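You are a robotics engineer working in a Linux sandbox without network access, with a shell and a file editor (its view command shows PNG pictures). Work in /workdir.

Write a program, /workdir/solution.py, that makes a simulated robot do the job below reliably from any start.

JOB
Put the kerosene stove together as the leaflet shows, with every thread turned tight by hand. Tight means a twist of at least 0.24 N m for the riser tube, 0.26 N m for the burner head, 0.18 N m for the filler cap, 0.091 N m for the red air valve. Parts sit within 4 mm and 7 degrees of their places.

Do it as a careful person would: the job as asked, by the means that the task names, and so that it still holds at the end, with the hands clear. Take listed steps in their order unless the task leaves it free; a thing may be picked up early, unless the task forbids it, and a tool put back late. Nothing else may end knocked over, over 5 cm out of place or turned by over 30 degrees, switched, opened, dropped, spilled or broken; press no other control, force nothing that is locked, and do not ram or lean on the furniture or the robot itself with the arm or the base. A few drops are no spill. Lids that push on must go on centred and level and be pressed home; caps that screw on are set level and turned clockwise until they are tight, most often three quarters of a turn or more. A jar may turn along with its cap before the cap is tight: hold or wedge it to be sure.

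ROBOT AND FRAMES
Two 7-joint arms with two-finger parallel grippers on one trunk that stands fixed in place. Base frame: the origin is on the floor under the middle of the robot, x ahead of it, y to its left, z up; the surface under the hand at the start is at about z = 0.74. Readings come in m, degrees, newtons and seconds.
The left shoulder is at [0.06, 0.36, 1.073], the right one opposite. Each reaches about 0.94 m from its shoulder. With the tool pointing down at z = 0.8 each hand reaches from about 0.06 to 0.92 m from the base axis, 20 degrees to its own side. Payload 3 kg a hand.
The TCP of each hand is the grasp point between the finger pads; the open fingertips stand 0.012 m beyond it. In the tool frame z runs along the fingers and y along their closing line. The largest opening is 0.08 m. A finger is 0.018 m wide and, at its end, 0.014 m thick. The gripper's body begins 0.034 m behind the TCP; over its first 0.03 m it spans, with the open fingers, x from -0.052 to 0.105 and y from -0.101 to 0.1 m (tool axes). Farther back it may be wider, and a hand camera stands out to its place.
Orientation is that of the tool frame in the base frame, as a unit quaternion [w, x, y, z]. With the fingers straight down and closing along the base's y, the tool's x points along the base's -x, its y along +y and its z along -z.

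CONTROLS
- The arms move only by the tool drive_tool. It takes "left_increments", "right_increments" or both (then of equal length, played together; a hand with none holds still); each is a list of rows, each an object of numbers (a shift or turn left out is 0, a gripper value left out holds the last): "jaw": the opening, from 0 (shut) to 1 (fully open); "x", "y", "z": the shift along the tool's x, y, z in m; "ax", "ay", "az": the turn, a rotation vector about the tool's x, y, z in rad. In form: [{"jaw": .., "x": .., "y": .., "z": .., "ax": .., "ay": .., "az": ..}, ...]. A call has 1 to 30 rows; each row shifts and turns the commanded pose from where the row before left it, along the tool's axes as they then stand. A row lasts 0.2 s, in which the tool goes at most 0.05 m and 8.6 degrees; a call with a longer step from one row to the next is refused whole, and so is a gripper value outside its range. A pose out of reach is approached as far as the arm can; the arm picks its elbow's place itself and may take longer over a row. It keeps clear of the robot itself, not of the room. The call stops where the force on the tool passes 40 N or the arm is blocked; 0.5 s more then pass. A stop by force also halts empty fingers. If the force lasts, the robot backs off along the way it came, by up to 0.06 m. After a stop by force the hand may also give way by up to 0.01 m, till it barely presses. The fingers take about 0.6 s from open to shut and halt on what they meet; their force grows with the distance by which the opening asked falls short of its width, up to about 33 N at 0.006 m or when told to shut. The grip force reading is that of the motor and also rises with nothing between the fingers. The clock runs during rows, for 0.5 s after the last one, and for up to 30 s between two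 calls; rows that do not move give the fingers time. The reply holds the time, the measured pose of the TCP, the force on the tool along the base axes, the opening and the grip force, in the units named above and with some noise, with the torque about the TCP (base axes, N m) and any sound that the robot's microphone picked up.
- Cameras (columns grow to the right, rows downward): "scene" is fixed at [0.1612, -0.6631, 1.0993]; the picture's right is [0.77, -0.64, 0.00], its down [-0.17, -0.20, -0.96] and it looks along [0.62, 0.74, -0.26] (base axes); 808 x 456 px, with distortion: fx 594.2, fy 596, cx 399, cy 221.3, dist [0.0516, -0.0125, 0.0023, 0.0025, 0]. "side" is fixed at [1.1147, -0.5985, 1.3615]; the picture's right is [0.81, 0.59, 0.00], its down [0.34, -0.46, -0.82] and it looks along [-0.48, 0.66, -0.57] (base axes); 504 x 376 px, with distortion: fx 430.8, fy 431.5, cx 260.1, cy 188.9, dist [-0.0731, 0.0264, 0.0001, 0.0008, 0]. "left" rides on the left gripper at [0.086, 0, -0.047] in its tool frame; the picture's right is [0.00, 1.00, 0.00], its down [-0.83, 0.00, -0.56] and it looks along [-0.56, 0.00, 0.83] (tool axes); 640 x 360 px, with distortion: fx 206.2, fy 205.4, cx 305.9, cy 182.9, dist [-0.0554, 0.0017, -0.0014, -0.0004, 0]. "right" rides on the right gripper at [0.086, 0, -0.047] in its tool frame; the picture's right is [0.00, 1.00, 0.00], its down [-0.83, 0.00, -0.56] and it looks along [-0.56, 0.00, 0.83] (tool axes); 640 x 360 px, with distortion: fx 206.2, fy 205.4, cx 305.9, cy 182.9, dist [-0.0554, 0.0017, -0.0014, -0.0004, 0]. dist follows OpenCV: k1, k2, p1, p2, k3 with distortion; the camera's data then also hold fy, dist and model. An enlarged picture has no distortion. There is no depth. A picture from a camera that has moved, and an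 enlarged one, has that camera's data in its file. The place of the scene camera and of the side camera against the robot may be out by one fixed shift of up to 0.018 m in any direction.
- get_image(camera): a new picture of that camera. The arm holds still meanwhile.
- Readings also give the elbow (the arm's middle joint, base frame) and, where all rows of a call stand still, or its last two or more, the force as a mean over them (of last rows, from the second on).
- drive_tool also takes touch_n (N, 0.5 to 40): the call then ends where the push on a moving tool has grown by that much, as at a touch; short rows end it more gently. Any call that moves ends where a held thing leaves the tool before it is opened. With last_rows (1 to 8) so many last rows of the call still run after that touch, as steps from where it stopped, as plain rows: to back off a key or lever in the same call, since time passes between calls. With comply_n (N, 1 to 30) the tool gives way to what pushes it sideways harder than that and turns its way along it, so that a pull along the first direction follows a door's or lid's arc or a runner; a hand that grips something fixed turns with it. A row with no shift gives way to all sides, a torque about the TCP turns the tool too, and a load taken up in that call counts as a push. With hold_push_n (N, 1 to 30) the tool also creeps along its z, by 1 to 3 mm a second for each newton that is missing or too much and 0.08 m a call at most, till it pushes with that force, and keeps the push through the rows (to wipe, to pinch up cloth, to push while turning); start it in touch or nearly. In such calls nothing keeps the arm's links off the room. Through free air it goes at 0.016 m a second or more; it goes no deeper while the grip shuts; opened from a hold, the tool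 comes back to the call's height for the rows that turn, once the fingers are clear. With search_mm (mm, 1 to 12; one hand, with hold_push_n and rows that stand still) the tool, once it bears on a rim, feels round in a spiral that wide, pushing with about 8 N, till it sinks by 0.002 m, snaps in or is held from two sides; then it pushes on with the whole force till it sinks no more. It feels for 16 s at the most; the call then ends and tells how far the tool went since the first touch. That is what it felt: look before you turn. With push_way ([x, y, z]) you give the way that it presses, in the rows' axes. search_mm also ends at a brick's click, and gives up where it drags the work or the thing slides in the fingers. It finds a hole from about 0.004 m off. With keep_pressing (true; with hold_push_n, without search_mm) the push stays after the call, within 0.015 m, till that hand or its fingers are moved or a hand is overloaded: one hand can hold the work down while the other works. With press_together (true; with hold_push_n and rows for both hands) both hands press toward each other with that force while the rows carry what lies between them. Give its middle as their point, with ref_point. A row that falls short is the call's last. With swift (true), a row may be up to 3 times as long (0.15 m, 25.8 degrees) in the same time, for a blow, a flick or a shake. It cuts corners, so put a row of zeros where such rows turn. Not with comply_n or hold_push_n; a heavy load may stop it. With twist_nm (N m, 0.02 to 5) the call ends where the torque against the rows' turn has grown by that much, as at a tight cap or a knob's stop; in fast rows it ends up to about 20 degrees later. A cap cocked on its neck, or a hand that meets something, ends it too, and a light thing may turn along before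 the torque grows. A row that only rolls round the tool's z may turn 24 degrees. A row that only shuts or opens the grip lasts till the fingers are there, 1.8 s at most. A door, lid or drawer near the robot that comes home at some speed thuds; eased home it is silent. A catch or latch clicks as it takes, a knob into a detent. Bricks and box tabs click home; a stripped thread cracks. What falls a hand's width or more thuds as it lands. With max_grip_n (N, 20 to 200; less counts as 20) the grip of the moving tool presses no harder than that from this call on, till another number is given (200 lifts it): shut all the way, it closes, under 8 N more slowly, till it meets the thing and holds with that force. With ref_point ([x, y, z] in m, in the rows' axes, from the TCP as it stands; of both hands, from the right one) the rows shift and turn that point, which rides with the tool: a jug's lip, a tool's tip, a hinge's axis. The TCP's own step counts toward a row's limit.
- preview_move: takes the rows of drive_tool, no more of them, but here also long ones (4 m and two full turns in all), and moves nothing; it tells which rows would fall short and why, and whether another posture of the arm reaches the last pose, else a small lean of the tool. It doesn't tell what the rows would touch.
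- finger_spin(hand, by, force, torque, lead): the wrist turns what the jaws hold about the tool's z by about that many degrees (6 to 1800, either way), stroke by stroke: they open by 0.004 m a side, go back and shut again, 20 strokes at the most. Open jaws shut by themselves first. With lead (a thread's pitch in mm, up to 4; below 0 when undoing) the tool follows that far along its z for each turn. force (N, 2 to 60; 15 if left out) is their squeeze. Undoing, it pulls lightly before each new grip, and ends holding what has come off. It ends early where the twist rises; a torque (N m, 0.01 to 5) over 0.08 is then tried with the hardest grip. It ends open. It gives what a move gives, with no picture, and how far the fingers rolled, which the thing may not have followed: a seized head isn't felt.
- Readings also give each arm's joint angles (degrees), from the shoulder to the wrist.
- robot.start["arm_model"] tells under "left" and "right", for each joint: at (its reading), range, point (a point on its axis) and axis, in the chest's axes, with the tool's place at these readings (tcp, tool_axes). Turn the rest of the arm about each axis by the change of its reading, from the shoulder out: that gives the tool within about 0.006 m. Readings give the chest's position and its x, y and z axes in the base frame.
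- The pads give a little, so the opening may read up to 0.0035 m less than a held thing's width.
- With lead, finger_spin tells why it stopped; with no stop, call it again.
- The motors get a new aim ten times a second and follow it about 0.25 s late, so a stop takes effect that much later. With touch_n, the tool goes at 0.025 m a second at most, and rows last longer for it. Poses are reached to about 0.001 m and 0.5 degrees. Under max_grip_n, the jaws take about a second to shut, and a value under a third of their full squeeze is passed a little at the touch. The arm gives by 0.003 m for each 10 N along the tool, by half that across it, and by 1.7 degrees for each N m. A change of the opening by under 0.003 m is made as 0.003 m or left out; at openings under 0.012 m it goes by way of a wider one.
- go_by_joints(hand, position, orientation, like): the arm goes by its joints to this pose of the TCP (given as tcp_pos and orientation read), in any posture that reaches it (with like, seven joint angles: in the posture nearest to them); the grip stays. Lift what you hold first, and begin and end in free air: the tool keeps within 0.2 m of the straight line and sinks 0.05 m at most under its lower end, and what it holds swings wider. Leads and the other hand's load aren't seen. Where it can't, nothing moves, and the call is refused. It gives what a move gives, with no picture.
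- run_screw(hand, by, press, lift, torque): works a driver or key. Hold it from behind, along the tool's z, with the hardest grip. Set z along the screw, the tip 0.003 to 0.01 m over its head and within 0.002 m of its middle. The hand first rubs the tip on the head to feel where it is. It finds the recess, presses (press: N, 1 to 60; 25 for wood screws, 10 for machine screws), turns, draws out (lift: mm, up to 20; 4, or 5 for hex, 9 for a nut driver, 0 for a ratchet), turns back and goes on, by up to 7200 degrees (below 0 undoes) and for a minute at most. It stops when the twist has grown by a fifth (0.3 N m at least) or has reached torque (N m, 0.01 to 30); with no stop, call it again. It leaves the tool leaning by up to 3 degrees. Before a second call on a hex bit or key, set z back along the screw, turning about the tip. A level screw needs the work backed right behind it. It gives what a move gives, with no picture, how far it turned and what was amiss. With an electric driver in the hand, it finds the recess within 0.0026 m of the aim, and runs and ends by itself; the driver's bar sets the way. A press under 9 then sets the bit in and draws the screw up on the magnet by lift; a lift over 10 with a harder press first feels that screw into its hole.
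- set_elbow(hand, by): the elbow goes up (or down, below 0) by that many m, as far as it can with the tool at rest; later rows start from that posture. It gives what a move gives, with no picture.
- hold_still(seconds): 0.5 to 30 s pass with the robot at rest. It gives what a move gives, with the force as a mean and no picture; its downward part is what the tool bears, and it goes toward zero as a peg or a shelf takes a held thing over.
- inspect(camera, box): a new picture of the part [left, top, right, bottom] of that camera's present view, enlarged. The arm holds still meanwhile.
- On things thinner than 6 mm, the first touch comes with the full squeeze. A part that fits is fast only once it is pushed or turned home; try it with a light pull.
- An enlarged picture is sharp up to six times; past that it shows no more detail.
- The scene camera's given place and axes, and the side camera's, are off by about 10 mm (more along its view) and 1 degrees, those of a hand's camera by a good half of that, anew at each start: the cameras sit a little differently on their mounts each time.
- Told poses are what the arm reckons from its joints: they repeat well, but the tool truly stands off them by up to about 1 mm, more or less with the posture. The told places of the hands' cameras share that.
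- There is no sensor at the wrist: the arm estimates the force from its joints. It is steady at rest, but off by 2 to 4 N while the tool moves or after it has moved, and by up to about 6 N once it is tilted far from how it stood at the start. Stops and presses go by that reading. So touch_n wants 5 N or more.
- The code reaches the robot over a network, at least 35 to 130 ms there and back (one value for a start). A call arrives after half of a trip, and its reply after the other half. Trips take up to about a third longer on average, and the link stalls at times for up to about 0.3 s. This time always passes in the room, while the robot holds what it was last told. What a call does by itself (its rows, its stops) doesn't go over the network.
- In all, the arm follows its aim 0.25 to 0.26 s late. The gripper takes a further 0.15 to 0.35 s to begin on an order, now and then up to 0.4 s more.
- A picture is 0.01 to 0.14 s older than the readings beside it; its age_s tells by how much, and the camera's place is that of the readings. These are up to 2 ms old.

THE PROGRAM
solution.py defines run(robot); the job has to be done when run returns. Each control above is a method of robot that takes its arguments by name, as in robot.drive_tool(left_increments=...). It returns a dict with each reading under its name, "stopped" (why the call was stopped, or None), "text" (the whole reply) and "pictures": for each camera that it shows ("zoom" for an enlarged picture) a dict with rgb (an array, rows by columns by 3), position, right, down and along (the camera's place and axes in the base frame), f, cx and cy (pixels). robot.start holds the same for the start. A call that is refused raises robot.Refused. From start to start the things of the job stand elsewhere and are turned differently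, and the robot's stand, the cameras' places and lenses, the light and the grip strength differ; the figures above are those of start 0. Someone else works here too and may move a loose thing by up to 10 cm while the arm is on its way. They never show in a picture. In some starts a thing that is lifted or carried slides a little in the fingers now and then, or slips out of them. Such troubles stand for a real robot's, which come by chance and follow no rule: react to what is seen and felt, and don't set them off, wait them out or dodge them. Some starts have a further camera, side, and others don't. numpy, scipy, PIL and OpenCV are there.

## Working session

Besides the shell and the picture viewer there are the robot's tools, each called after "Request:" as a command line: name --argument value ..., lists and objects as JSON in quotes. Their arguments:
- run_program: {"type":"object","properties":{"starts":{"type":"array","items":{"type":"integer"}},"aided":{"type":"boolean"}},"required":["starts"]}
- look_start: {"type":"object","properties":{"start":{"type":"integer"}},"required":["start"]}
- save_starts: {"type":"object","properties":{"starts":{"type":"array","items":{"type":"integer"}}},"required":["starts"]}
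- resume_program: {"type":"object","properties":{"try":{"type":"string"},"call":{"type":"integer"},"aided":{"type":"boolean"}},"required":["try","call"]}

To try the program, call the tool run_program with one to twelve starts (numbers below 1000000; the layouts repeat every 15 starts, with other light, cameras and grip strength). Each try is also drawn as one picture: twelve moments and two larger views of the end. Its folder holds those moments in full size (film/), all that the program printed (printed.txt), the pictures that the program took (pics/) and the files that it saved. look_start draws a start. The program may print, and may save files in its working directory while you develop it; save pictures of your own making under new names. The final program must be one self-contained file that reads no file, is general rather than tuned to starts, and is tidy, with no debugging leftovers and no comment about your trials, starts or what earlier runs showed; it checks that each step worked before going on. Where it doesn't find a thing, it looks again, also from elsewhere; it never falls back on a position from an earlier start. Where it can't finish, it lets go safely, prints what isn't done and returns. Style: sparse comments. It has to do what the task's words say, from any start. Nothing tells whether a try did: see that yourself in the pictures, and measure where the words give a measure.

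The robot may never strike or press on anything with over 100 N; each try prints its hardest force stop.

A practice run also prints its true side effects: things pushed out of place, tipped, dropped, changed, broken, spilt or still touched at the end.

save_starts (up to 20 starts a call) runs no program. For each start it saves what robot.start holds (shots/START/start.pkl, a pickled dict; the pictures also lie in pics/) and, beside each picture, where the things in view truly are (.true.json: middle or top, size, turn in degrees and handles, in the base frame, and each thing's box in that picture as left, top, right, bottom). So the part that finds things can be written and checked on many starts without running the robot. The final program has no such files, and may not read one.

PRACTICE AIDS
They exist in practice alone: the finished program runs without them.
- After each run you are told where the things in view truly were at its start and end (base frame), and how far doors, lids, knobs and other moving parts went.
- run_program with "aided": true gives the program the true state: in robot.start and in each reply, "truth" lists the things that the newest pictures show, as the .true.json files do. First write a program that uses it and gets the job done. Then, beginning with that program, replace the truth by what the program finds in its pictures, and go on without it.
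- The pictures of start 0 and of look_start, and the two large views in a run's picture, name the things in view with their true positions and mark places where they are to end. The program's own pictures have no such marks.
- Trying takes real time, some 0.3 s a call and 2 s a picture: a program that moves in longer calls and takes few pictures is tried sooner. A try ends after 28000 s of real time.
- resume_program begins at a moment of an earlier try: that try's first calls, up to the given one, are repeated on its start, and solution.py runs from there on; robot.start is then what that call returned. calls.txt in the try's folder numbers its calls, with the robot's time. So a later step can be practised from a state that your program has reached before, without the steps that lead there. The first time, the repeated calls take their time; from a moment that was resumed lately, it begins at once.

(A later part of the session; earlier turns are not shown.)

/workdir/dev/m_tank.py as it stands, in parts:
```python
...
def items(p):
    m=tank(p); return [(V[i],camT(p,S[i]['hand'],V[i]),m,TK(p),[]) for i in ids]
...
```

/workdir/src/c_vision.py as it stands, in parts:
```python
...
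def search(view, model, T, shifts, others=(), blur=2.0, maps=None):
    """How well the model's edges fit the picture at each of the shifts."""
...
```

Request:
run_program --starts '[133,125,126,127,128,129,131,132,134,135]' --aided true

```text
start 133: the program ran to its end; ended at 2121 s after 1313 calls; force stops 0; side effects: none; picture: runs/043_start133/film.png
truly, at the start (base frame, m): stove tank middle [0.729, 0.013, 0.798], turned -1.0 degrees; fuel strainer middle [0.594, 0.378, 0.751], turned -62.0 degrees; pump plunger middle [0.884, -0.054, 0.772], turned 16.0 degrees; copper spirit cup middle [0.591, -0.031, 0.746], turned -172.0 degrees; inner flame cap middle [0.716, -0.119, 0.747], turned 173.0 degrees; outer flame cap middle [0.923, -0.265, 0.753], turned -26.0 degrees; wind guard middle [0.634, -0.299, 0.757], turned -151.0 degrees; stove leg middle [0.82, -0.195, 0.828], turned -90.0 degrees; stove leg middle [0.82, -0.24, 0.828], turned -90.0 degrees; stove leg middle [0.82, -0.285, 0.828], turned -90.0 degrees; pan ring middle [0.811, 0.255, 0.747], turned -28.0 degrees; filler cap middle [0.65, 0.33, 0.756], turned -34.0 degrees; red air valve middle [0.602, 0.238, 0.746], turned -28.0 degrees; riser tube middle [0.604, -0.193, 0.753], turned 109.0 degrees; burner head middle [0.743, -0.299, 0.77], turned 151.0 degrees; parts block middle [0.82, -0.295, 0.753], turned -90.0 degrees
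truly, at the end (base frame, m): stove tank middle [0.72, -0.007, 0.798], turned -20.0 degrees; fuel strainer middle [0.67, -0.007, 0.837], turned 90.0 degrees; pump plunger middle [0.777, -0.063, 0.85], turned -46.0 degrees; copper spirit cup middle [0.723, 0.002, 0.86], turned 129.0 degrees; inner flame cap middle [0.723, 0.001, 0.915], turned -163.0 degrees; outer flame cap middle [0.724, 0.001, 0.915], turned 104.0 degrees; wind guard middle [0.723, 0.002, 0.907], turned -157.0 degrees; stove leg middle [0.81, 0.016, 0.868], turned 10.0 degrees; stove leg middle [0.666, 0.07, 0.868], turned -33.0 degrees; stove leg middle [0.692, -0.081, 0.868], turned -33.0 degrees; pan ring middle [0.716, 0.011, 0.947], turned -140.0 degrees; filler cap middle [0.67, -0.007, 0.845], turned 94.0 degrees; red air valve middle [0.67, -0.007, 0.861], turned -116.0 degrees; riser tube middle [0.723, 0.002, 0.849], turned 69.0 degrees; burner head middle [0.723, 0.002, 0.887], turned 152.0 degrees
Mishap: the air valve is not to be seen down on its seat.
Mishap: the burner head is not to be seen down on its seat.
The stove is put together.

start 125: the program ran to its end; ended at 1703 s after 1022 calls; force stops 0; side effects: gal filler cap on the floor; picture: runs/043_start125/film.png
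truly, at the start (base frame, m): stove tank middle [0.69, -0.045, 0.798], turned -2.0 degrees; fuel strainer middle [0.642, 0.355, 0.751], turned 36.0 degrees; pump plunger middle [0.706, -0.397, 0.772], turned -104.0 degrees; copper spirit cup middle [0.59, -0.199, 0.746], turned -43.0 degrees; inner flame cap middle [0.807, -0.16, 0.747], turned -90.0 degrees; outer flame cap middle [0.906, -0.118, 0.753], turned 154.0 degrees; wind guard middle [0.61, -0.391, 0.757], turned 67.0 degrees; stove leg middle [0.8, -0.238, 0.828], turned -93.0 degrees; stove leg middle [0.797, -0.283, 0.828], turned -93.0 degrees; stove leg middle [0.795, -0.328, 0.828], turned -93.0 degrees; pan ring middle [0.836, 0.347, 0.747], turned -11.0 degrees; filler cap middle [0.861, 0.035, 0.756], turned -93.0 degrees; red air valve middle [0.567, 0.336, 0.746], turned -75.0 degrees; riser tube middle [0.715, -0.27, 0.753], turned 10.0 degrees; burner head middle [0.803, -0.481, 0.77], turned 79.0 degrees; parts block middle [0.795, -0.338, 0.753], turned -93.0 degrees
truly, at the end (base frame, m): stove tank middle [0.702, 0.034, 0.798], turned -37.0 degrees; fuel strainer middle [0.653, 0.048, 0.837], turned 14.0 degrees; pump plunger middle [0.706, -0.397, 0.772], turned -104.0 degrees; copper spirit cup middle [0.59, -0.199, 0.746], turned -43.0 degrees; inner flame cap middle [0.807, -0.16, 0.747], turned -90.0 degrees; outer flame cap middle [0.632, 0.27, 0.753], turned 169.0 degrees; wind guard middle [0.61, -0.391, 0.757], turned 67.0 degrees; stove leg middle [0.8, -0.238, 0.828], turned -93.0 degrees; stove leg middle [0.797, -0.283, 0.828], turned -93.0 degrees; stove leg middle [0.795, -0.328, 0.828], turned -93.0 degrees; pan ring middle [0.836, 0.347, 0.747], turned -11.0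 degrees; filler cap middle [-1.879, 1.258, 0.015], turned 39.0 degrees; red air valve middle [0.567, 0.336, 0.746], turned -75.0 degrees; riser tube middle [0.715, -0.27, 0.753], turned 10.0 degrees; burner head middle [0.803, -0.481, 0.77], turned 79.0 degrees
Mishap: the strainer is not to be seen down on its seat.
Mishap: the filler cap is not to be seen down on its seat.
Mishap: the filler cap is not to be seen down on its seat.
Mishap: the filler cap is not to be seen.
Mishap: the filler cap is not to be seen.
Mishap: the filler cap is not to be seen.
Mishap: the filler cap is not to be seen.
Mishap: the filler cap is not to be seen.
Mishap: the filler cap is not to be seen.
Mishap: the filler cap is not to be seen.
Not done: filler cap, air valve, plunger, riser tube, spirit cup, burner head, inner flame cap, outer flame cap, wind guard, leg 1, leg 2, leg 3, pan ring.

start 126: the program ran to its end; ended at 1892 s after 1146 calls; force stops 0; side effects: none; picture: runs/043_start126/film.png
truly, at the start (base frame, m): stove tank middle [0.618, 0.041, 0.796], turned 164.0 degrees; fuel strainer middle [0.599, 0.281, 0.751], turned 13.0 degrees; pump plunger middle [0.951, -0.335, 0.772], turned -61.0 degrees; copper spirit cup middle [0.607, -0.37, 0.746], turned 113.0 degrees; inner flame cap middle [0.837, 0.069, 0.747], turned -143.0 degrees; outer flame cap middle [0.706, -0.185, 0.753], turned 36.0 degrees; wind guard middle [0.603, -0.226, 0.757], turned 114.0 degrees; stove leg middle [0.792, -0.077, 0.828], turned -68.0 degrees; stove leg middle [0.809, -0.119, 0.828], turned -68.0 degrees; stove leg middle [0.826, -0.161, 0.828], turned -68.0 degrees; pan ring middle [0.75, 0.283, 0.747], turned 86.0 degrees; filler cap middle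 [0.832, 0.134, 0.756], turned 59.0 degrees; red air valve middle [0.617, 0.42, 0.746], turned 97.0 degrees; riser tube middle [0.701, -0.271, 0.753], turned -52.0 degrees; burner head middle [0.841, -0.357, 0.77], turned 75.0 degrees; parts block middle [0.83, -0.17, 0.753], turned -68.0 degrees
truly, at the end (base frame, m): stove tank middle [0.632, -0.043, 0.798], turned -161.0 degrees; fuel strainer middle [0.67, -0.011, 0.837], turned 170.0 degrees; pump plunger middle [0.553, -0.036, 0.85], turned -61.0 degrees; copper spirit cup middle [0.635, -0.052, 0.86], turned -116.0 degrees; inner flame cap middle [0.634, -0.052, 0.915], turned -180.0 degrees; outer flame cap middle [0.635, -0.052, 0.915], turned 159.0 degrees; wind guard middle [0.635, -0.051, 0.907], turned -169.0 degrees; stove leg middle [0.577, -0.118, 0.868], turned -161.0 degrees; stove leg middle [0.722, -0.068, 0.868], turned -161.0 degrees; stove leg middle [0.607, 0.032, 0.868], turned -161.0 degrees; pan ring middle [0.627, -0.061, 0.947], turned -41.0 degrees; filler cap middle [0.67, -0.01, 0.845], turned -63.0 degrees; red air valve middle [0.67, -0.01, 0.861], turned -25.0 degrees; riser tube middle [0.635, -0.051, 0.849], turned 73.0 degrees; burner head middle [0.635, -0.051, 0.887], turned -94.0 degrees
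Mishap: the grip on the inner flame cap failed.
Mishap: something on the table has moved.
Mishap: something on the table has moved.
Mishap: the riser tube is not to be seen down on its seat.
The stove is put together.

start 127: the program ran to its end; ended at 3323 s after 1721 calls; force stops 0; side effects: gal spirit cup on the floor; picture: runs/043_start127/film.png
truly, at the start (base frame, m): stove tank middle [0.751, 0.192, 0.798], turned 175.0 degrees; fuel strainer middle [0.621, 0.173, 0.751], turned -176.0 degrees; pump plunger middle [0.694, 0.054, 0.772], turned -77.0 degrees; copper spirit cup middle [0.724, -0.234, 0.746], turned 177.0 degrees; inner flame cap middle [0.629, 0.02, 0.747], turned -93.0 degrees; outer flame cap middle [0.707, -0.029, 0.753], turned 59.0 degrees; wind guard middle [0.637, -0.188, 0.757], turned 128.0 degrees; stove leg middle [0.82, 0.005, 0.828], turned -90.0 degrees; stove leg middle [0.82, -0.04, 0.828], turned -90.0 degrees; stove leg middle [0.82, -0.085, 0.828], turned -90.0 degrees; pan ring middle [0.764, 0.432, 0.747], turned -95.0 degrees; filler cap middle [0.688, 0.597, 0.756], turned 112.0 degrees; red air valve middle [0.639, 0.486, 0.746], turned 78.0 degrees; riser tube middle [0.601, 0.245, 0.753], turned 53.0 degrees; burner head middle [0.919, -0.111, 0.77], turned 116.0 degrees; parts block middle [0.82, -0.095, 0.753], turned -90.0 degrees
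truly, at the end (base frame, m): stove tank middle [0.698, 0.104, 0.798], turned -149.0 degrees; fuel strainer middle [0.729, 0.144, 0.837], turned -115.0 degrees; pump plunger middle [0.619, 0.095, 0.85], turned 160.0 degrees; copper spirit cup middle [0.359, 0.351, 0.006], turned -85.0 degrees; inner flame cap middle [0.676, -0.329, 0.747], turned -2.0 degrees; outer flame cap middle [0.707, -0.029, 0.753], turned 59.0 degrees; wind guard middle [0.637, -0.188, 0.757], turned 128.0 degrees; stove leg middle [0.826, 0.007, 0.828], turned -92.0 degrees; stove leg middle [0.822, -0.042, 0.828], turned -91.0 degrees; stove leg middle [0.827, -0.083, 0.828], turned -84.0 degrees; pan ring middle [0.764, 0.432, 0.747], turned -95.0 degrees; filler cap middle [0.729, 0.144, 0.845], turned -49.0 degrees; red air valve middle [0.729, 0.144, 0.861], turned -24.0 degrees; riser tube middle [0.703, 0.096, 0.849], turned -159.0 degrees; burner head middle [0.78, -0.346, 0.77], turned 12.0 degrees
Mishap: the spirit cup is not to be seen down on its seat.
Mishap: the spirit cup cannot be reached.
Mishap: there is no place to look from.
Mishap: the spirit cup cannot be reached.
Mishap: there is no place to look from.
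Mishap: the spirit cup is not to be seen.
Mishap: the spirit cup is not to be seen.
Mishap: the spirit cup cannot be reached.
Mishap: there is no place to look from.
Mishap: the spirit cup is not to be seen.
Mishap: the spirit cup is not to be seen.
Mishap: the spirit cup is not to be seen.
Not done: spirit cup, burner head, inner flame cap, outer flame cap, wind guard, leg 1, leg 2, leg 3, pan ring.

start 128: the program ran to its end; ended at 2217 s after 1374 calls; force stops 0; side effects: none; picture: runs/043_start128/film.png
truly, at the start (base frame, m): stove tank middle [0.8, 0.077, 0.798], turned -177.0 degrees; fuel strainer middle [0.576, -0.018, 0.751], turned -105.0 degrees; pump plunger middle [0.919, -0.319, 0.772], turned 53.0 degrees; copper spirit cup middle [0.656, -0.027, 0.746], turned 35.0 degrees; inner flame cap middle [0.636, 0.165, 0.747], turned -48.0 degrees; outer flame cap middle [0.604, -0.211, 0.753], turned -51.0 degrees; wind guard middle [0.893, -0.232, 0.757], turned -74.0 degrees; stove leg middle [0.725, -0.139, 0.828], turned -97.0 degrees; stove leg middle [0.72, -0.183, 0.828], turned -97.0 degrees; stove leg middle [0.714, -0.228, 0.828], turned -97.0 degrees; pan ring middle [0.772, 0.4, 0.747], turned 16.0 degrees; filler cap middle [0.657, 0.228, 0.756], turned 45.0 degrees; red air valve middle [0.591, 0.336, 0.746], turned -16.0 degrees; riser tube middle [0.725, 0.205, 0.753], turned 176.0 degrees; burner head middle [0.87, -0.104, 0.77], turned -99.0 degrees; parts block middle [0.713, -0.238, 0.753], turned -97.0 degrees
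truly, at the end (base frame, m): stove tank middle [0.726, 0.107, 0.798], turned -161.0 degrees; fuel strainer middle [0.765, 0.14, 0.837], turned 81.0 degrees; pump plunger middle [0.646, 0.114, 0.85], turned -164.0 degrees; copper spirit cup middle [0.729, 0.099, 0.86], turned 155.0 degrees; inner flame cap middle [0.729, 0.098, 0.915], turned 90.0 degrees; outer flame cap middle [0.728, 0.098, 0.915], turned 132.0 degrees; wind guard middle [0.729, 0.098, 0.907], turned -39.0 degrees; stove leg middle [0.671, 0.032, 0.868], turned 166.0 degrees; stove leg middle [0.815, 0.081, 0.868], turned 8.0 degrees; stove leg middle [0.7, 0.182, 0.868], turned -160.0 degrees; pan ring middle [0.721, 0.09, 0.947], turned -41.0 degrees; filler cap middle [0.764, 0.139, 0.845], turned 59.0 degrees; red air valve middle [0.764, 0.139, 0.861], turned -12.0 degrees; riser tube middle [0.729, 0.098, 0.849], turned 129.0 degrees; burner head middle [0.729, 0.098, 0.887], turned 25.0 degrees
Mishap: the filler cap is not to be seen down on its seat.
The stove is put together.

start 129: the program ran to its end; ended at 1947 s after 1116 calls; force stops 0; side effects: none; picture: runs/043_start129/film.png
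truly, at the start (base frame, m): stove tank middle [0.658, 0.142, 0.798], turned 176.0 degrees; fuel strainer middle [0.605, 0.566, 0.751], turned 168.0 degrees; pump plunger middle [0.885, -0.126, 0.772], turned -78.0 degrees; copper spirit cup middle [0.804, 0.128, 0.746], turned -17.0 degrees; inner flame cap middle [0.681, -0.023, 0.747], turned -36.0 degrees; outer flame cap middle [0.618, -0.009, 0.753], turned -108.0 degrees; wind guard middle [0.688, -0.204, 0.757], turned 95.0 degrees; stove leg middle [0.811, -0.007, 0.828], turned -98.0 degrees; stove leg middle [0.805, -0.051, 0.828], turned -98.0 degrees; stove leg middle [0.799, -0.096, 0.828], turned -98.0 degrees; pan ring middle [0.802, 0.557, 0.747], turned 87.0 degrees; filler cap middle [0.841, 0.225, 0.756], turned -171.0 degrees; red air valve middle [0.613, 0.318, 0.746], turned -146.0 degrees; riser tube middle [0.762, 0.296, 0.753], turned 23.0 degrees; burner head middle [0.903, 0.073, 0.77], turned -38.0 degrees; parts block middle [0.798, -0.106, 0.753], turned -98.0 degrees
truly, at the end (base frame, m): stove tank middle [0.658, 0.142, 0.798], turned 176.0 degrees; fuel strainer middle [0.706, 0.156, 0.837], turned -142.0 degrees; pump plunger middle [0.885, -0.126, 0.772], turned -78.0 degrees; copper spirit cup middle [0.804, 0.128, 0.746], turned -17.0 degrees; inner flame cap middle [0.681, -0.023, 0.747], turned -36.0 degrees; outer flame cap middle [0.618, -0.009, 0.753], turned -108.0 degrees; wind guard middle [0.688, -0.204, 0.757], turned 95.0 degrees; stove leg middle [0.809, 0.002, 0.828], turned -104.0 degrees; stove leg middle [0.806, -0.048, 0.828], turned -97.0 degrees; stove leg middle [0.8, -0.093, 0.828], turned -97.0 degrees; pan ring middle [0.802, 0.557, 0.747],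 turned 87.0 degrees; filler cap middle [1.283, 0.451, 0.749], turned 172.0 degrees; red air valve middle [0.613, 0.318, 0.746], turned -146.0 degrees; riser tube middle [0.761, 0.299, 0.753], turned 114.0 degrees; burner head middle [0.646, -0.106, 0.77], turned -8.0 degrees
Mishap: the filler cap is not to be seen down on its seat.
Mishap: the filler cap is not to be seen.
Mishap: the filler cap is not to be seen.
Mishap: the filler cap is not to be seen.
Mishap: the filler cap is not to be seen.
Mishap: the filler cap is not to be seen.
Mishap: the filler cap is not to be seen.
Mishap: the filler cap is not to be seen.
Mishap: the filler cap is not to be seen.
Not done: filler cap, air valve, plunger, riser tube, spirit cup, burner head, inner flame cap, outer flame cap, wind guard, leg 1, leg 2, leg 3, pan ring.

start 131: the program ran to its end; ended at 2786 s after 1729 calls; force stops 0; side effects: none; picture: runs/043_start131/film.png
truly, at the start (base frame, m): stove tank middle [0.705, -0.051, 0.798], turned -92.0 degrees; fuel strainer middle [0.668, 0.197, 0.751], turned 66.0 degrees; pump plunger middle [0.726, -0.225, 0.772], turned -87.0 degrees; copper spirit cup middle [0.672, -0.491, 0.746], turned 44.0 degrees; inner flame cap middle [0.841, -0.185, 0.747], turned 151.0 degrees; outer flame cap middle [0.928, -0.303, 0.753], turned -3.0 degrees; wind guard middle [0.641, -0.245, 0.757], turned 104.0 degrees; stove leg middle [0.821, -0.259, 0.828], turned -85.0 degrees; stove leg middle [0.825, -0.304, 0.828], turned -85.0 degrees; stove leg middle [0.829, -0.349, 0.828], turned -85.0 degrees; pan ring middle [0.792, 0.169, 0.747], turned 180.0 degrees; filler cap middle [0.755, 0.35, 0.756], turned -106.0 degrees; red air valve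 middle [0.645, 0.276, 0.746], turned 93.0 degrees; riser tube middle [0.572, 0.06, 0.753], turned -109.0 degrees; burner head middle [0.665, -0.347, 0.77], turned 88.0 degrees
truly, at the end (base frame, m): stove tank middle [0.705, -0.052, 0.798], turned -93.0 degrees; fuel strainer middle [0.689, -0.004, 0.837], turned 66.0 degrees; pump plunger middle [0.669, -0.123, 0.85], turned 36.0 degrees; copper spirit cup middle [0.715, -0.052, 0.86], turned 79.0 degrees; inner flame cap middle [0.714, -0.052, 0.915], turned -17.0 degrees; outer flame cap middle [0.715, -0.052, 0.915], turned -41.0 degrees; wind guard middle [0.714, -0.051, 0.907], turned 9.0 degrees; stove leg middle [0.754, -0.131, 0.868], turned 76.0 degrees; stove leg middle [0.762, 0.022, 0.868], turned -179.0 degrees; stove leg middle [0.626, -0.048, 0.868], turned -61.0 degrees; pan ring middle [0.72, -0.042, 0.947], turned 147.0 degrees; filler cap middle [0.689, -0.004, 0.845], turned 147.0 degrees; red air valve middle [0.689, -0.004, 0.861], turned -18.0 degrees; riser tube middle [0.714, -0.052, 0.849], turned -88.0 degrees; burner head middle [0.714, -0.052, 0.887], turned 39.0 degrees
Mishap: the filler cap slipped out of the fingers.
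Mishap: the inner flame cap is not to be seen down on its seat.
Mishap: the inner flame cap cannot be reached.
Mishap: the leg 1 slipped out of the fingers.
Mishap: the fingers met something beside the wind guard.
Mishap: the leg 1 slipped out of the fingers.
Mishap: the leg 1 lies otherwise than it seemed to.
Mishap: the leg 1 slipped out of the fingers.
Mishap: the leg 1 does not go onto its seat.
Mishap: the leg 1 lies otherwise than it seemed to.
The stove is put together.

start 132: the program ran to its end; ended at 2022 s after 1250 calls; force stops 0; side effects: none; picture: runs/043_start132/film.png
truly, at the start (base frame, m): stove tank middle [0.663, -0.158, 0.798], turned 96.0 degrees; fuel strainer middle [0.711, -0.029, 0.751], turned -63.0 degrees; pump plunger middle [0.805, -0.156, 0.772], turned -23.0 degrees; copper spirit cup middle [0.587, -0.339, 0.746], turned 98.0 degrees; inner flame cap middle [0.878, -0.097, 0.747], turned 131.0 degrees; outer flame cap middle [0.687, -0.404, 0.753], turned 26.0 degrees; wind guard middle [0.697, -0.56, 0.757], turned -79.0 degrees; stove leg middle [0.819, -0.293, 0.828], turned -90.0 degrees; stove leg middle [0.819, -0.338, 0.828], turned -90.0 degrees; stove leg middle [0.819, -0.383, 0.828], turned -90.0 degrees; pan ring middle [0.697, 0.257, 0.747], turned 79.0 degrees; filler cap middle [0.617, 0.063, 0.756], turned -1.0 degrees; red air valve middle [0.826, 0.122, 0.746], turned 100.0 degrees; riser tube middle [0.663, -0.323, 0.753], turned 152.0 degrees; burner head middle [0.956, -0.391, 0.77], turned -49.0 degrees; parts block middle [0.819, -0.393, 0.753], turned -90.0 degrees
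truly, at the end (base frame, m): stove tank middle [0.661, -0.17, 0.798], turned 95.0 degrees; fuel strainer middle [0.683, -0.216, 0.837], turned 0.0 degrees; pump plunger middle [0.688, -0.095, 0.85], turned 166.0 degrees; copper spirit cup middle [0.652, -0.171, 0.86], turned 111.0 degrees; inner flame cap middle [0.652, -0.171, 0.915], turned 76.0 degrees; outer flame cap middle [0.652, -0.171, 0.915], turned 149.0 degrees; wind guard middle [0.65, -0.169, 0.907], turned 17.0 degrees; stove leg middle [0.602, -0.099, 0.868], turned 83.0 degrees; stove leg middle [0.615, -0.251, 0.868], turned 94.0 degrees; stove leg middle [0.739, -0.164, 0.868], turned 93.0 degrees; pan ring middle [0.664, -0.169, 0.947], turned 95.0 degrees; filler cap middle [0.683, -0.215, 0.845], turned 106.0 degrees; red air valve middle [0.683, -0.215, 0.861], turned 126.0 degrees; riser tube middle [0.652, -0.171, 0.849], turned -177.0 degrees; burner head middle [0.652, -0.171, 0.887], turned 175.0 degrees
Mishap: the filler cap slipped out of the fingers.
Mishap: the grip on the air valve failed.
Mishap: something on the table has moved.
The stove is put together.

start 134: the program ran to its end; ended at 1786 s after 1075 calls; force stops 0; side effects: none; picture: runs/043_start134/film.png
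truly, at the start (base frame, m): stove tank middle [0.745, 0.126, 0.798], turned 167.0 degrees; fuel strainer middle [0.568, 0.196, 0.751], turned 146.0 degrees; pump plunger middle [0.822, -0.014, 0.772], turned -56.0 degrees; copper spirit cup middle [0.76, -0.025, 0.746], turned 10.0 degrees; inner flame cap middle [0.638, -0.192, 0.747], turned -145.0 degrees; outer flame cap middle [0.609, -0.032, 0.753], turned 50.0 degrees; wind guard middle [0.664, -0.283, 0.757], turned -98.0 degrees; stove leg middle [0.82, -0.095, 0.828], turned -90.0 degrees; stove leg middle [0.82, -0.14, 0.828], turned -90.0 degrees; stove leg middle [0.82, -0.185, 0.828], turned -90.0 degrees; pan ring middle [0.799, 0.359, 0.747], turned -92.0 degrees; filler cap middle [0.728, 0.521, 0.756], turned -38.0 degrees; red air valve middle [0.622, 0.319, 0.746], turned -82.0 degrees; riser tube middle [0.716, -0.213, 0.753], turned -150.0 degrees; burner head middle [0.879, -0.329, 0.764], turned 123.0 degrees; parts block middle [0.82, -0.195, 0.753], turned -90.0 degrees
truly, at the end (base frame, m): stove tank middle [0.746, 0.126, 0.798], turned 167.0 degrees; fuel strainer middle [0.795, 0.134, 0.837], turned 53.0 degrees; pump plunger middle [0.682, 0.174, 0.85], turned -89.0 degrees; copper spirit cup middle [0.744, 0.117, 0.86], turned -115.0 degrees; inner flame cap middle [0.744, 0.117, 0.915], turned 16.0 degrees; outer flame cap middle [0.744, 0.118, 0.915], turned -143.0 degrees; wind guard middle [0.744, 0.117, 0.907], turned 114.0 degrees; stove leg middle [0.66, 0.091, 0.868], turned 135.0 degrees; stove leg middle [0.809, 0.058, 0.868], turned 1.0 degrees; stove leg middle [0.763, 0.204, 0.868], turned -162.0 degrees; pan ring middle [0.752, 0.11, 0.947], turned 47.0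 degrees; filler cap middle [0.796, 0.134, 0.845], turned 6.0 degrees; red air valve middle [0.796, 0.134, 0.861], turned -16.0 degrees; riser tube middle [0.744, 0.118, 0.849], turned -102.0 degrees; burner head middle [0.744, 0.118, 0.887], turned -146.0 degrees
Mishap: the filler cap is not to be seen down on its seat.
Mishap: the grip on the spirit cup failed.
Mishap: something on the table has moved.
Mishap: the inner flame cap is not to be seen down on its seat.
The stove is put together.

start 135: the program ran to its end; ended at 2423 s after 1529 calls; force stops 0; side effects: none; picture: runs/043_start135/film.png
truly, at the start (base frame, m): stove tank middle [0.661, 0.035, 0.798], turned 9.0 degrees; fuel strainer middle [0.607, 0.347, 0.751], turned -23.0 degrees; pump plunger middle [0.927, -0.201, 0.772], turned -29.0 degrees; copper spirit cup middle [0.837, -0.08, 0.746], turned -127.0 degrees; inner flame cap middle [0.748, -0.201, 0.747], turned -142.0 degrees; outer flame cap middle [0.806, 0.093, 0.753], turned 67.0 degrees; wind guard middle [0.655, -0.272, 0.757], turned 46.0 degrees; stove leg middle [0.822, -0.173, 0.828], turned -90.0 degrees; stove leg middle [0.822, -0.218, 0.828], turned -90.0 degrees; stove leg middle [0.822, -0.263, 0.828], turned -90.0 degrees; pan ring middle [0.77, 0.266, 0.747], turned 103.0 degrees; filler cap middle [0.748, 0.417, 0.756], turned -87.0 degrees; red air valve middle [0.598, 0.395, 0.746], turned 83.0 degrees; riser tube middle [0.66, -0.126, 0.753], turned 138.0 degrees; burner head middle [0.639, -0.362, 0.77], turned 11.0 degrees; parts block middle [0.822, -0.273, 0.753], turned -90.0 degrees
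truly, at the end (base frame, m): stove tank middle [0.66, 0.034, 0.798], turned 9.0 degrees; fuel strainer middle [0.617, 0.01, 0.837], turned 1.0 degrees; pump plunger middle [0.737, 0.012, 0.85], turned -22.0 degrees; copper spirit cup middle [0.684, -0.014, 0.818], turned 101.0 degrees; inner flame cap middle [0.748, -0.201, 0.747], turned -142.0 degrees; outer flame cap middle [0.806, 0.093, 0.753], turned 67.0 degrees; wind guard middle [0.655, -0.272, 0.757], turned 46.0 degrees; stove leg middle [0.827, -0.17, 0.828], turned -90.0 degrees; stove leg middle [0.827, -0.215, 0.828], turned -90.0 degrees; stove leg middle [0.828, -0.26, 0.828], turned -90.0 degrees; pan ring middle [0.77, 0.266, 0.747], turned 103.0 degrees; filler cap middle [0.617, 0.009, 0.845], turned 43.0 degrees; red air valve middle [0.617, 0.009, 0.861], turned 114.0 degrees; riser tube middle [0.659, 0.043, 0.849], turned 101.0 degrees; burner head middle [0.639, -0.362, 0.77], turned 11.0 degrees
Mishap: the filler cap is not to be seen down on its seat.
Mishap: the spirit cup is not to be seen down on its seat.
Mishap: the spirit cup is not where it should be.
Mishap: the spirit cup is not where it should be.
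Mishap: the spirit cup is not where it should be.
Mishap: the spirit cup is not where it should be.
Mishap: the spirit cup is not where it should be.
Mishap: the spirit cup is not where it should be.
Mishap: the spirit cup is not where it should be.
Mishap: the spirit cup is not where it should be.
Not done: spirit cup, burner head, inner flame cap, outer flame cap, wind guard, leg 1, leg 2, leg 3, pan ring.
```

```bash
cd /workdir; for s in 133 125 126 127 128 129 131 132 134 135; do echo "== $s"; grep -A14 "SCENARIO" runs/043_start$s/log.txt | grep -E "SCENARIO|fitted|explore|MISHAP|take" | cut -c1-170 | head -16; done
```

```text
== 133
#290 489s/769 SCENARIO misseat air valve 4.2 3.8 
#303 505s/791 fitted air valve 0.12 0.0 [-0.11 0.08 9.55] 1.0 [v31]
#305 511s/794 MISHAP the air valve is not to be seen down on its seat 
#313 520s/805 fitted air valve 0.11 0.0 [0.27 0.13 -3.29] 1.2 [v33]
#314 520s/811 explore air valve 0.09 [0.23 0. ] 0 True [670.44 -13.78 850.39] [-0.29 -0.1 0.95] [(601, 55, 746, 90)] [v34]
#320 532s/828 take air valve left 8.73 pitch -120 [0. 11.37 10.4 ] lean 30 30 goal [672.97 217.42 745.78] 90 
#331 563s/859 explore air valve 0.54 [1. 0.95] 1 False [601.22 55.22 747.16] [0.95 0.32 -0.02] [(601, 55, 746, 90)] [v35]
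#766 1264s/1865 SCENARIO misseat burner head 3.4 8.7 
#777 1277s/1888 fitted burner head 0.08 0.1 [-0.1 -0.01 -6.79] 0.6 [v91]
#779 1281s/1890 MISHAP the burner head is not to be seen down on its seat 
#786 1288s/1901 fitted burner head 0.07 0.1 [-0.43 -0.1 -8.33] 1.2 [v93]
#787 1288s/1911 explore burner head 0.17 [0.94 0.11] 0 False [721.27 -2.81 862.55] [-0.48 0.32 0.82] [(847, 580, 765, 137)] [v94]
== 125
#184 317s/473 SCENARIO misseat strainer 2.9 14.9 
#189 322s/478 fitted strainer 0.28 0.93 [0.43 1.95 -7.18] 1.3 [v13]
#189 322s/478 MISHAP the strainer is not to be seen down on its seat 
#197 331s/488 fitted strainer 0.34 0.56 [-0.03 -0.91 -6.53] 2.4 [v15]
#198 331s/489 fitted strainer 0.34 0.56 [-0.03 -0.94 -6.53] 2.5 [v16]
#198 331s/489 take filler cap left 0.41 pitch 0 [0. 0. 17.2] lean 0 0 goal [652.78 46.06 834.17] 0 
#221 367s/526 SCENARIO misseat filler cap 1.5 23.7 
#232 377s/537 fitted filler cap 0.11 0.79 [0.51 2.86 -5.65] 1.1 [v21]
#234 380s/539 MISHAP the filler cap is not to be seen down on its seat 
#241 386s/545 fitted filler cap 0.14 0.9 [0.17 3.19 8.72] 1.6 [v23]
#242 386s/549 explore filler cap 0.43 [1. 0.92] 0 False [652.92 46.9 865.65] [-0.18 -0.29 0.94] [(653, 48, 865, 21)] [v24]
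#242 386s/549 take filler cap left 0.29 pitch 0 [0. 0. 17.2] lean 20 0 goal [652.61 46.09 834.5 ] 0 
#249 401s/562 explore filler cap 0.63 [1. 0.91] 0 False [652.29 46.67 865.2 ] [-0.19 -0.3 0.93] [(653, 48, 865, 21)] [v25]
== 126
#220 367s/549 SCENARIO misseat filler cap 2.8 15.6 
#231 381s/564 fitted filler cap 0.5 0.89 [-0.07 -0.25 4.74] 0.4 [v19]
#242 400s/594 fitted filler cap 0.53 0.82 [0.06 -0.07 4.07] 0.5 [v21]
#258 428s/637 fitted filler cap 0.54 0.82 [0.14 -0.04 3.36] 0.5 [v23]
#545 900s/1262 SCENARIO misseat riser tube 4.2 6.2 
#557 912s/1276 fitted riser tube 0.1 0.98 [-0.29 1.41 -0.33] 0.6 [v61]
#559 916s/1279 MISHAP the riser tube is not to be seen down on its seat 
#566 923s/1286 fitted riser tube 0.11 0.96 [4.19 -1.37 6.22] 1.1 [v63]
#567 923s/1293 explore riser tube 0.36 [1. 0.95] 0 True [628.71 -8.43 834.36] [-0.44 0.04 0.9 ] [(607, -190, 760, 0)] [v64]
#573 933s/1301 take riser tube right 0.36 pitch 0 [0. 0. 20.9] lean 3 0 goal [633.73 -8.1 833.76] 0 
#579 951s/1317 explore riser tube 0.61 [0.61 0.96] 0 False [606.56 -189.15 761.25] [-0. -0.01 1. ] [(607, -190, 760, 0)] [v65]
#908 1489s/2239 SCENARIO misseat inner flame cap 1.9 0.8 
#913 1494s/2245 fitted inner flame cap 0.85 0.84 [0.62 0.39 0.73] 0.8 [v111]
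#913 1494s/2245 take outer flame cap right 0.53 pitch 0 [0. 0. 20.1] lean 0 0 goal [634.54 -51.12 900.99] 0 
== 127
#766 1324s/1872 SCENARIO misseat spirit cup 3.0 15.0 
#771 1329s/1881 fitted spirit cup 0.09 0.02 [0.24 -0.12 0.75] 1.2 [v84]
#771 1329s/1881 MISHAP the spirit cup is not to be seen down on its seat 
#779 1341s/1897 fitted spirit cup 0.1 0.02 [0.37 -0.09 -0.55] 1.0 [v86]
#780 1341s/1902 explore spirit cup 0.12 [1. 0.04] 0 False [703.48 83.99 863.98] [0.31 -0.48 0.82] [(359, 351, 6, 0)] [v87]
== 128
#243 380s/541 SCENARIO misseat filler cap 4.2 15.6 
#254 393s/554 fitted filler cap 0.13 0.75 [2.69 0.26 -5.6 ] 2.7 [v20]
#256 396s/556 MISHAP the filler cap is not to be seen down on its seat 
#263 403s/564 fitted filler cap 0.1 0.61 [-0.43 0.57 -2.18] 0.4 [v22]
#264 403s/568 explore filler cap 0.34 [0.27 0.97] 0 True [741.4 26.68 813.73] [0.06 0.57 0.82] [(946, 310, 755, 152)] [v23]
#270 414s/586 take filler cap left 21.03 pitch 170 [-0.56 0. -5.65] lean 45 41 goal [630. 263.29 768.22] 149 
#278 442s/607 explore filler cap 0.64 [1. 0.9] -1 False [944.67 309.63 753.96] [0.45 -0.13 -0.88] [(946, 310, 755, 152)] [v24]
#1069 1709s/2520 SCENARIO misseat inner flame cap 2.6 10.6 
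#1074 1714s/2526 fitted inner flame cap 0.83 0.91 [-0.21 0.63 0.21] 0.5 [v129]
#1074 1714s/2527 take outer flame cap left 0.32 pitch 0 [0. 0. 20.1] lean 0 0 goal [729.22 98.33 901.27] 0 
== 129
#211 374s/532 SCENARIO misseat filler cap 2.4 16.5 
#223 390s/546 fitted filler cap 0.14 0.28 [-0.01 0.49 1.68] 1.8 [v17]
#225 393s/548 MISHAP the filler cap is not to be seen down on its seat 
#232 401s/557 fitted filler cap 0.1 0.63 [-0.01 -0.39 -3.78] 1.1 [v19]
#233 401s/561 explore filler cap 0.09 [0.4 0.97] 0 True [705.96 155.27 826.42] [0.6 0.05 0.8 ] [(1283, 451, 749, 100)] [v20]
== 131
#145 237s/380 SCENARIO misseat filler cap 3.1 16.0 
#156 249s/394 fitted filler cap 0.46 0.89 [0.35 -0.31 4.58] 0.2 [v12]
#167 269s/426 fitted filler cap 0.49 0.77 [-0.03 -0.04 4. ] 0.4 [v14]
#178 288s/488 fitted filler cap 0.49 0.78 [-0.02 -0.07 3.24] 0.4 [v16]
#773 1254s/1931 SCENARIO misseat inner flame cap 3.4 10.4 
#778 1259s/1940 fitted inner flame cap 0.15 0.52 [-4.04 2.94 -0.02] 1.5 [v98]
#778 1259s/1940 MISHAP the inner flame cap is not to be seen down on its seat 
#785 1266s/1949 fitted inner flame cap 0.21 0.56 [3.38 -2.72 -5.57] 0.9 [v100]
#786 1266s/1953 explore inner flame cap 0.54 [0.06 0.77] 0 True [721.74 -33.14 889.11] [-0.07 -0.42 0.91] [(945, 205, 750, 90)] [v101]
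#858 1368s/2059 explore inner flame cap 0.62 [1. 0.87] 0 False [944.12 206.72 750.91] [-1. 0.07 -0.01] [(945, 205, 750, 90)] [v102]
#1398 2210s/3041 SCENARIO misseat wind guard 4.5 11.5 
#1403 2215s/3051 fitted wind guard 0.69 0.67 [-0.62 1.28 -0.35] 0.1 [v147]
#1403 2215s/3051 take leg 1 left 2.01 pitch 40 [-7.06 0. 136.95] lean 49 40 goal [752.29 -127.5 787.15] 0 
#1411 2230s/3064 explore leg 1 0.36 [1. 0.95] 0 False [748.02 243.48 748.17] [-0.69 -0.73 -0.02] [(757, 246, 746, 89), (828, -300, 828, 4), (832, -345, 828, 4)] [v148]
#1411 2230s/3065 MISHAP the leg 1 lies otherwise than it seemed to 
#1411 2230s/3065 take leg 1 left 5.24 pitch -80 [8.15 0. 138.06] lean 10 80 goal [752.29 -127.5 787.15] 0 
== 132
#1048 1698s/2530 SCENARIO misseat outer flame cap 3.7 7.0 
#1053 1703s/2536 fitted outer flame cap 0.6 0.5 [0.25 0.18 0.3 ] 0.3 [v129]
#1053 1703s/2536 take wind guard right 0.29 pitch 0 [0. 0. 28.] lean 0 0 goal [651.68 -169.95 890.7 ] 0 
#1079 1754s/2616 SCENARIO misseat wind guard 2.4 0.8 
#1084 1760s/2623 fitted wind guard 0.7 0.78 [1.64 0.9 0.14] 0.1 [v133]
#1084 1760s/2623 take leg 1 right 0.28 pitch 0 [0. 0. 140.7] lean 0 0 goal [601.4 -97.58 787.26] 0 
== 134
#123 200s/327 SCENARIO misseat filler cap 3.5 16.2 
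#135 215s/362 fitted filler cap 0.19 0.97 [-1.59 -1.97 4.43] 0.8 [v10]
#137 219s/363 MISHAP the filler cap is not to be seen down on its seat 
#144 225s/372 fitted filler cap 0.11 0.91 [0.95 -0.76 -3.05] 2.5 [v12]
#145 225s/380 explore filler cap 0.58 [1. 0.94] 0 False [784.99 138.05 856.19] [-0.5 0.21 0.84] [(786, 137, 856, 33)] [v13]
#145 225s/381 take filler cap left 0.62 pitch -20 [1.09 0. 17.01] lean 13 20 goal [794.03 134.17 833.58] 0 
#151 238s/395 explore filler cap 0.56 [1. 0.97] 0 False [786.47 137.57 855.02] [-0.54 0.22 0.81] [(786, 137, 856, 33)] [v14]
#801 1331s/2048 SCENARIO misseat inner flame cap 4.1 10.5 
#806 1336s/2056 fitted inner flame cap 0.2 0.81 [-0.13 2.45 9.21] 2.0 [v102]
#806 1336s/2056 MISHAP the inner flame cap is not to be seen down on its seat 
#814 1344s/2068 fitted inner flame cap 0.21 0.84 [2.73 -2.57 -5.81] 0.3 [v104]
#815 1344s/2073 explore inner flame cap 0.74 [1. 0.82] 0 False [742.73 112.35 919.84] [-0.11 -0.61 0.79] [(744, 111, 919, 38)] [v105]
#815 1344s/2074 take inner flame cap left 1.0 pitch 0 [0. 0. 9.8] lean 38 0 goal [744.01 118.85 907.39] 0 
#822 1359s/2091 explore inner flame cap 0.73 [1. 0.81] 0 False [742.92 111.68 920.12] [-0.11 -0.61 0.79] [(744, 111, 919, 38)] [v106]
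== 135
#131 218s/339 SCENARIO misseat filler cap 3.3 15.5 
#142 229s/351 fitted filler cap 0.13 0.83 [0.18 -0.05 -4.88] 1.5 [v10]
#144 232s/352 MISHAP the filler cap is not to be seen down on its seat 
#152 242s/365 fitted filler cap 0.21 0.87 [0.01 -3.49 3.07] 0.7 [v12]
#153 242s/370 explore filler cap 0.54 [1. 0.86] 0 False [624.67 8.7 854.28] [0.43 -0.13 0.89] [(625, 8, 855, 26)] [v13]
#153 242s/371 take filler cap left 0.29 pitch 0 [0. 0. 17.2] lean 27 0 goal [618.58 10.76 833.48] 0 
#161 256s/384 explore filler cap 0.44 [1. 0.9] 0 False [625.88 8.33 854.95] [0.41 -0.12 0.91] [(625, 8, 855, 26)] [v14]
#744 1213s/1793 SCENARIO misseat spirit cup 2.7 14.8 
#749 1218s/1803 fitted spirit cup 0.09 0.0 [0.14 0.41 3.87] 0.3 [v86]
#749 1218s/1803 MISHAP the spirit cup is not to be seen down on its seat 
#756 1225s/1812 fitted spirit cup 0.07 0.02 [-0.28 -0.74 7.7 ] 0.3 [v88]
#757 1225s/1817 explore spirit cup 0.04 [0.92 0.29] 0 False [663.22 15.06 851.45] [0.33 0.09 0.94] [(684, -14, 818, 12)] [v89]
#813 1304s/1902 take spirit cup right 2.34 pitch -60 [5.77 0. 17.1 ] lean 33 60 goal [659.16 41.82 855.24] 0 
#825 1331s/1930 explore spirit cup 0.15 [0.16 0.03] 0 True [679.41 -29.35 765.95] [0.67 -0.72 -0.17] [(684, -14, 818, 12)] [v90]
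```

```bash
cd /workdir && n=$(grep -n "SCENARIO misseat spirit cup" runs/043_start135/log.txt | cut -d: -f1); sed -n "$n,\$p" runs/043_start135/log.txt | grep -v -E "traced|CHECKPOINT" | cut -c1-200 | head -50
```

```text
#744 1213s/1793 SCENARIO misseat spirit cup 2.7 14.8 
#749 1218s/1803 fitted spirit cup 0.09 0.0 [0.14 0.41 3.87] 0.3 [v86]
#749 1218s/1803 MISHAP the spirit cup is not to be seen down on its seat 
#755 1225s/1810 tank 0.46 [-0.03 -0.16 0.04] [-0.03 -0.01 -0.02] [659.46 41.6 740.24] [v87]
#756 1225s/1812 fitted spirit cup 0.07 0.02 [-0.28 -0.74 7.7 ] 0.3 [v88]
#757 1225s/1817 explore spirit cup 0.04 [0.92 0.29] 0 False [663.22 15.06 851.45] [0.33 0.09 0.94] [(684, -14, 818, 12)] [v89]
#767 1241s/1831 blob [660.02 -273.72] 138 None 
#773 1249s/1842 blob [1083.95 -85.41] 1633 None 
#774 1249s/1845 blob [660.04 -273.37] 104 None 
#808 1298s/1893 blob [1085.19 305.18] 528 None 
#813 1304s/1902 blob [717.36 -65.56] 103 ('spirit cup', 1.52, ([705.01, -43.52, 763.88]), 93) 
#813 1304s/1902 take spirit cup right 2.34 pitch -60 [5.77 0. 17.1 ] lean 33 60 goal [659.16 41.82 855.24] 0 
#825 1331s/1930 explore spirit cup 0.15 [0.16 0.03] 0 True [679.41 -29.35 765.95] [0.67 -0.72 -0.17] [(684, -14, 818, 12)] [v90]
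#825 1331s/1930 rivals [0.07, 0.0, 0.08] [1.37 0. 0.94] 
#825 1331s/1930 measure spirit cup 0.07 0.01 [3.64 0.07 0.46] [705.3 -38.48 766.08] [v91]
#825 1331s/1930 MISHAP the spirit cup is not where it should be 
#836 1347s/1946 blob [657.13 -273.51] 117 None 
#842 1354s/1956 blob [1086.8 -86.94] 1766 None 
#843 1354s/1959 blob [660.24 -273.05] 112 None 
#876 1404s/2010 blob [1083.01 305.01] 520 None 
#881 1410s/2018 blob [717.18 -65.87] 99 None 
#887 1419s/2028 blob [1091.52 308.86] 1585 None 
#888 1419s/2031 blob [672.89 -121.96] 15 None 
#894 1427s/2038 blob [1000.54 368.23] 173 None 
#900 1438s/2051 blob [741.88 -112.94] 105 ('spirit cup', 1.28, ([740.09, -93.23, 747.73]), 179) 
#901 1438s/2059 explore spirit cup 0.39 [0.58 0.7 ] -1 False [750.76 -92.94 748.15] [-0.1 0.12 -0.99] [(684, -14, 818, 12)] [v92]
#901 1438s/2059 rivals [0.31, 0.39, 0.23] [2.88 3.84 3. ] 
#901 1438s/2059 measure spirit cup 0.39 0.7 [9.55 1.88 1.83] [750.25 -92.05 755.48] [v93]
#910 1455s/2076 blob [690.07 -49.06] 122 None 
#910 1455s/2077 tank 0.49 [0.03 1.34 -0.3 ] [-0.03 0.25 0.18] [659.49 42.94 739.95] [v94]
#911 1455s/2079 fitted spirit cup 0.09 0.0 [-0.17 -0.41 -1.72] 0.2 [v95]
#912 1455s/2084 explore spirit cup 0.1 [0.81 0.28] 1 False [641.72 46.54 882.94] [0.28 0.44 0.85] [(684, -14, 818, 12)] [v96]
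#919 1471s/2098 blob [1083.14 305.43] 534 None 
#924 1477s/2106 blob [717.5 -64.59] 108 ('spirit cup', 1.52, ([704.9 , -43.58, 764.04]), 93) 
#924 1477s/2106 take spirit cup right 2.22 pitch -60 [5.77 0. 17.1 ] lean 36 60 goal [659.69 43.23 854.95] 0 
#935 1502s/2131 explore spirit cup 0.22 [0.1 0.03] 0 True [687.85 -24.33 778.05] [0.52 -0.85 -0.13] [(684, -14, 818, 12)] [v97]
#935 1502s/2132 rivals [0.07, 0.0, 0.08] [1.33 0. 0.84] 
#935 1502s/2132 measure spirit cup 0.07 0.01 [4.82 0.56 0.64] [706.53 -37.95 766.25] [v98]
#935 1502s/2132 MISHAP the spirit cup is not where it should be 
#946 1520s/2148 blob [659.96 -274.57] 114 None 
#952 1528s/2158 blob [1084.72 -84.45] 1669 None 
#953 1528s/2160 blob [658.78 -274.69] 93 None 
#986 1572s/2201 blob [1085.41 305.16] 555 None 
#991 1577s/2207 blob [718.85 -63.07] 122 ('spirit cup', 1.5, ([704.97, -43.58, 764.08]), 93) 
#999 1593s/2221 tank 0.49 [0.25 -0.09 -0.22] [-0.01 -0.03 0. ] [659.74 42.85 739.72] [v99]
#1000 1593s/2223 fitted spirit cup 0.09 0.0 [-0.2 0.15 -1.8 ] 0.6 [v100]
#1001 1593s/2227 explore spirit cup 0.1 [0.79 0.3 ] 3 False [636.68 47.81 879.94] [0.04 0.35 0.94] [(684, -14, 818, 12)] [v101]
#1008 1608s/2239 blob [1084.7 305.28] 575 None 
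#1013 1613s/2245 blob [718.84 -63.49] 121 ('spirit cup', 1.49, ([705.25, -43.71, 763.54]), 93) 
#1013 1613s/2246 take spirit cup right 2.22 pitch -60 [5.77 0. 17.1 ] lean 36 60 goal [659.87 43.15 854.72] 0 
```

```bash
cd /workdir && python3 - <<'E'
import glob,re,collections,numpy as np
D=collections.defaultdict(list)
for f in glob.glob('runs/03[2-9]_*/log.txt')+glob.glob('runs/04[02]_*/log.txt'):
    for l in open(f):
        m=re.search(r'fitted ([a-z ]+?)( \d)? (-?[\d.]+) (-?[\d.]+) \[(.*?)\] ([\d.]+)',l)
        if m and float(m[3])>.28 and float(m[4])>.2:
            D[m[1]].append((*map(float,m[5].split()),float(m[3]),float(m[4]),f.split('/')[1],l.split()[-1]))
for k,v in D.items():
    z=np.array([x[2] for x in v]); xy=np.array([np.hypot(x[0],x[1]) for x in v]); e=np.array([x[3] for x in v])
    print(k,len(v),'z',np.percentile(z,[0,1,50]).round(1),'xy',np.percentile(xy,[50,99,100]).round(1),'edges',np.percentile(e,[0,1,5,50]).round(2),[x for x in v if x[2]<-2.2][:3])
E
grep -h "MISHAP.*not to be seen down" runs/03[2-9]_*/log.txt runs/04[02]_*/log.txt | cut -d' ' -f3- | sort | uniq -c; grep -l "MISHAP.*not to be seen down" runs/03[2-9]_*/log.txt runs/04[02]_*/log.txt
```

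```text
strainer 60 z [-0.8 -0.7 -0.1] xy [0.6 1.5 1.9] edges [0.71 0.73 0.77 0.83] []
filler cap 459 z [0.  0.1 2.4] xy [0.2 0.9 1. ] edges [0.36 0.4  0.42 0.53] []
air valve 464 z [-1.6  0.   1.4] xy [0.4 2.1 4.4] edges [0.29 0.3  0.33 0.38] []
plunger 56 z [-2.7 -2.  -0.7] xy [1.1 2.3 3.2] edges [0.34 0.41 0.48 0.58] [(1.41, 0.15, -2.66, 0.6, 0.72, '042_start146', '[v53]')]
riser tube 430 z [-0.1 -0.   2.3] xy [0.1 0.3 0.4] edges [0.41 0.42 0.45 0.54] []
spirit cup 58 z [-0.8 -0.8 -0.4] xy [0.6 1.3 1.3] edges [0.4  0.42 0.44 0.54] []
burner head 419 z [-0.3 -0.2  1.8] xy [0.3 0.7 0.8] edges [0.36 0.44 0.48 0.58] []
inner flame cap 52 z [-0.1 -0.1  0.3] xy [0.5 1.2 1.2] edges [0.59 0.59 0.63 0.72] []
outer flame cap 54 z [-0.5 -0.5  0.1] xy [0.7 1.4 1.5] edges [0.44 0.44 0.46 0.59] []
wind guard 51 z [-0.4 -0.4  0.1] xy [0.6 1.  1.1] edges [0.62 0.62 0.62 0.69] []
leg 153 z [-8.6 -1.4 -0.2] xy [0.6 1.5 1.5] edges [0.37 0.42 0.49 0.66] [(1.45, -0.03, -8.55, 0.37, 0.5, '035_start108', '[v160]')]
pan ring 51 z [-1.6 -1.6 -0.7] xy [0.6 1.2 1.2] edges [0.54 0.55 0.62 0.68] []
      4 MISHAP the air valve is not to be seen down on its seat 
      1 MISHAP the leg 2 is not to be seen down on its seat 
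      1 MISHAP the outer flame cap is not to be seen down on its seat 
runs/032_start92/log.txt
runs/034_start66/log.txt
runs/034_start99/log.txt
runs/035_start108/log.txt
runs/040_start117/log.txt
runs/042_start147/log.txt
```

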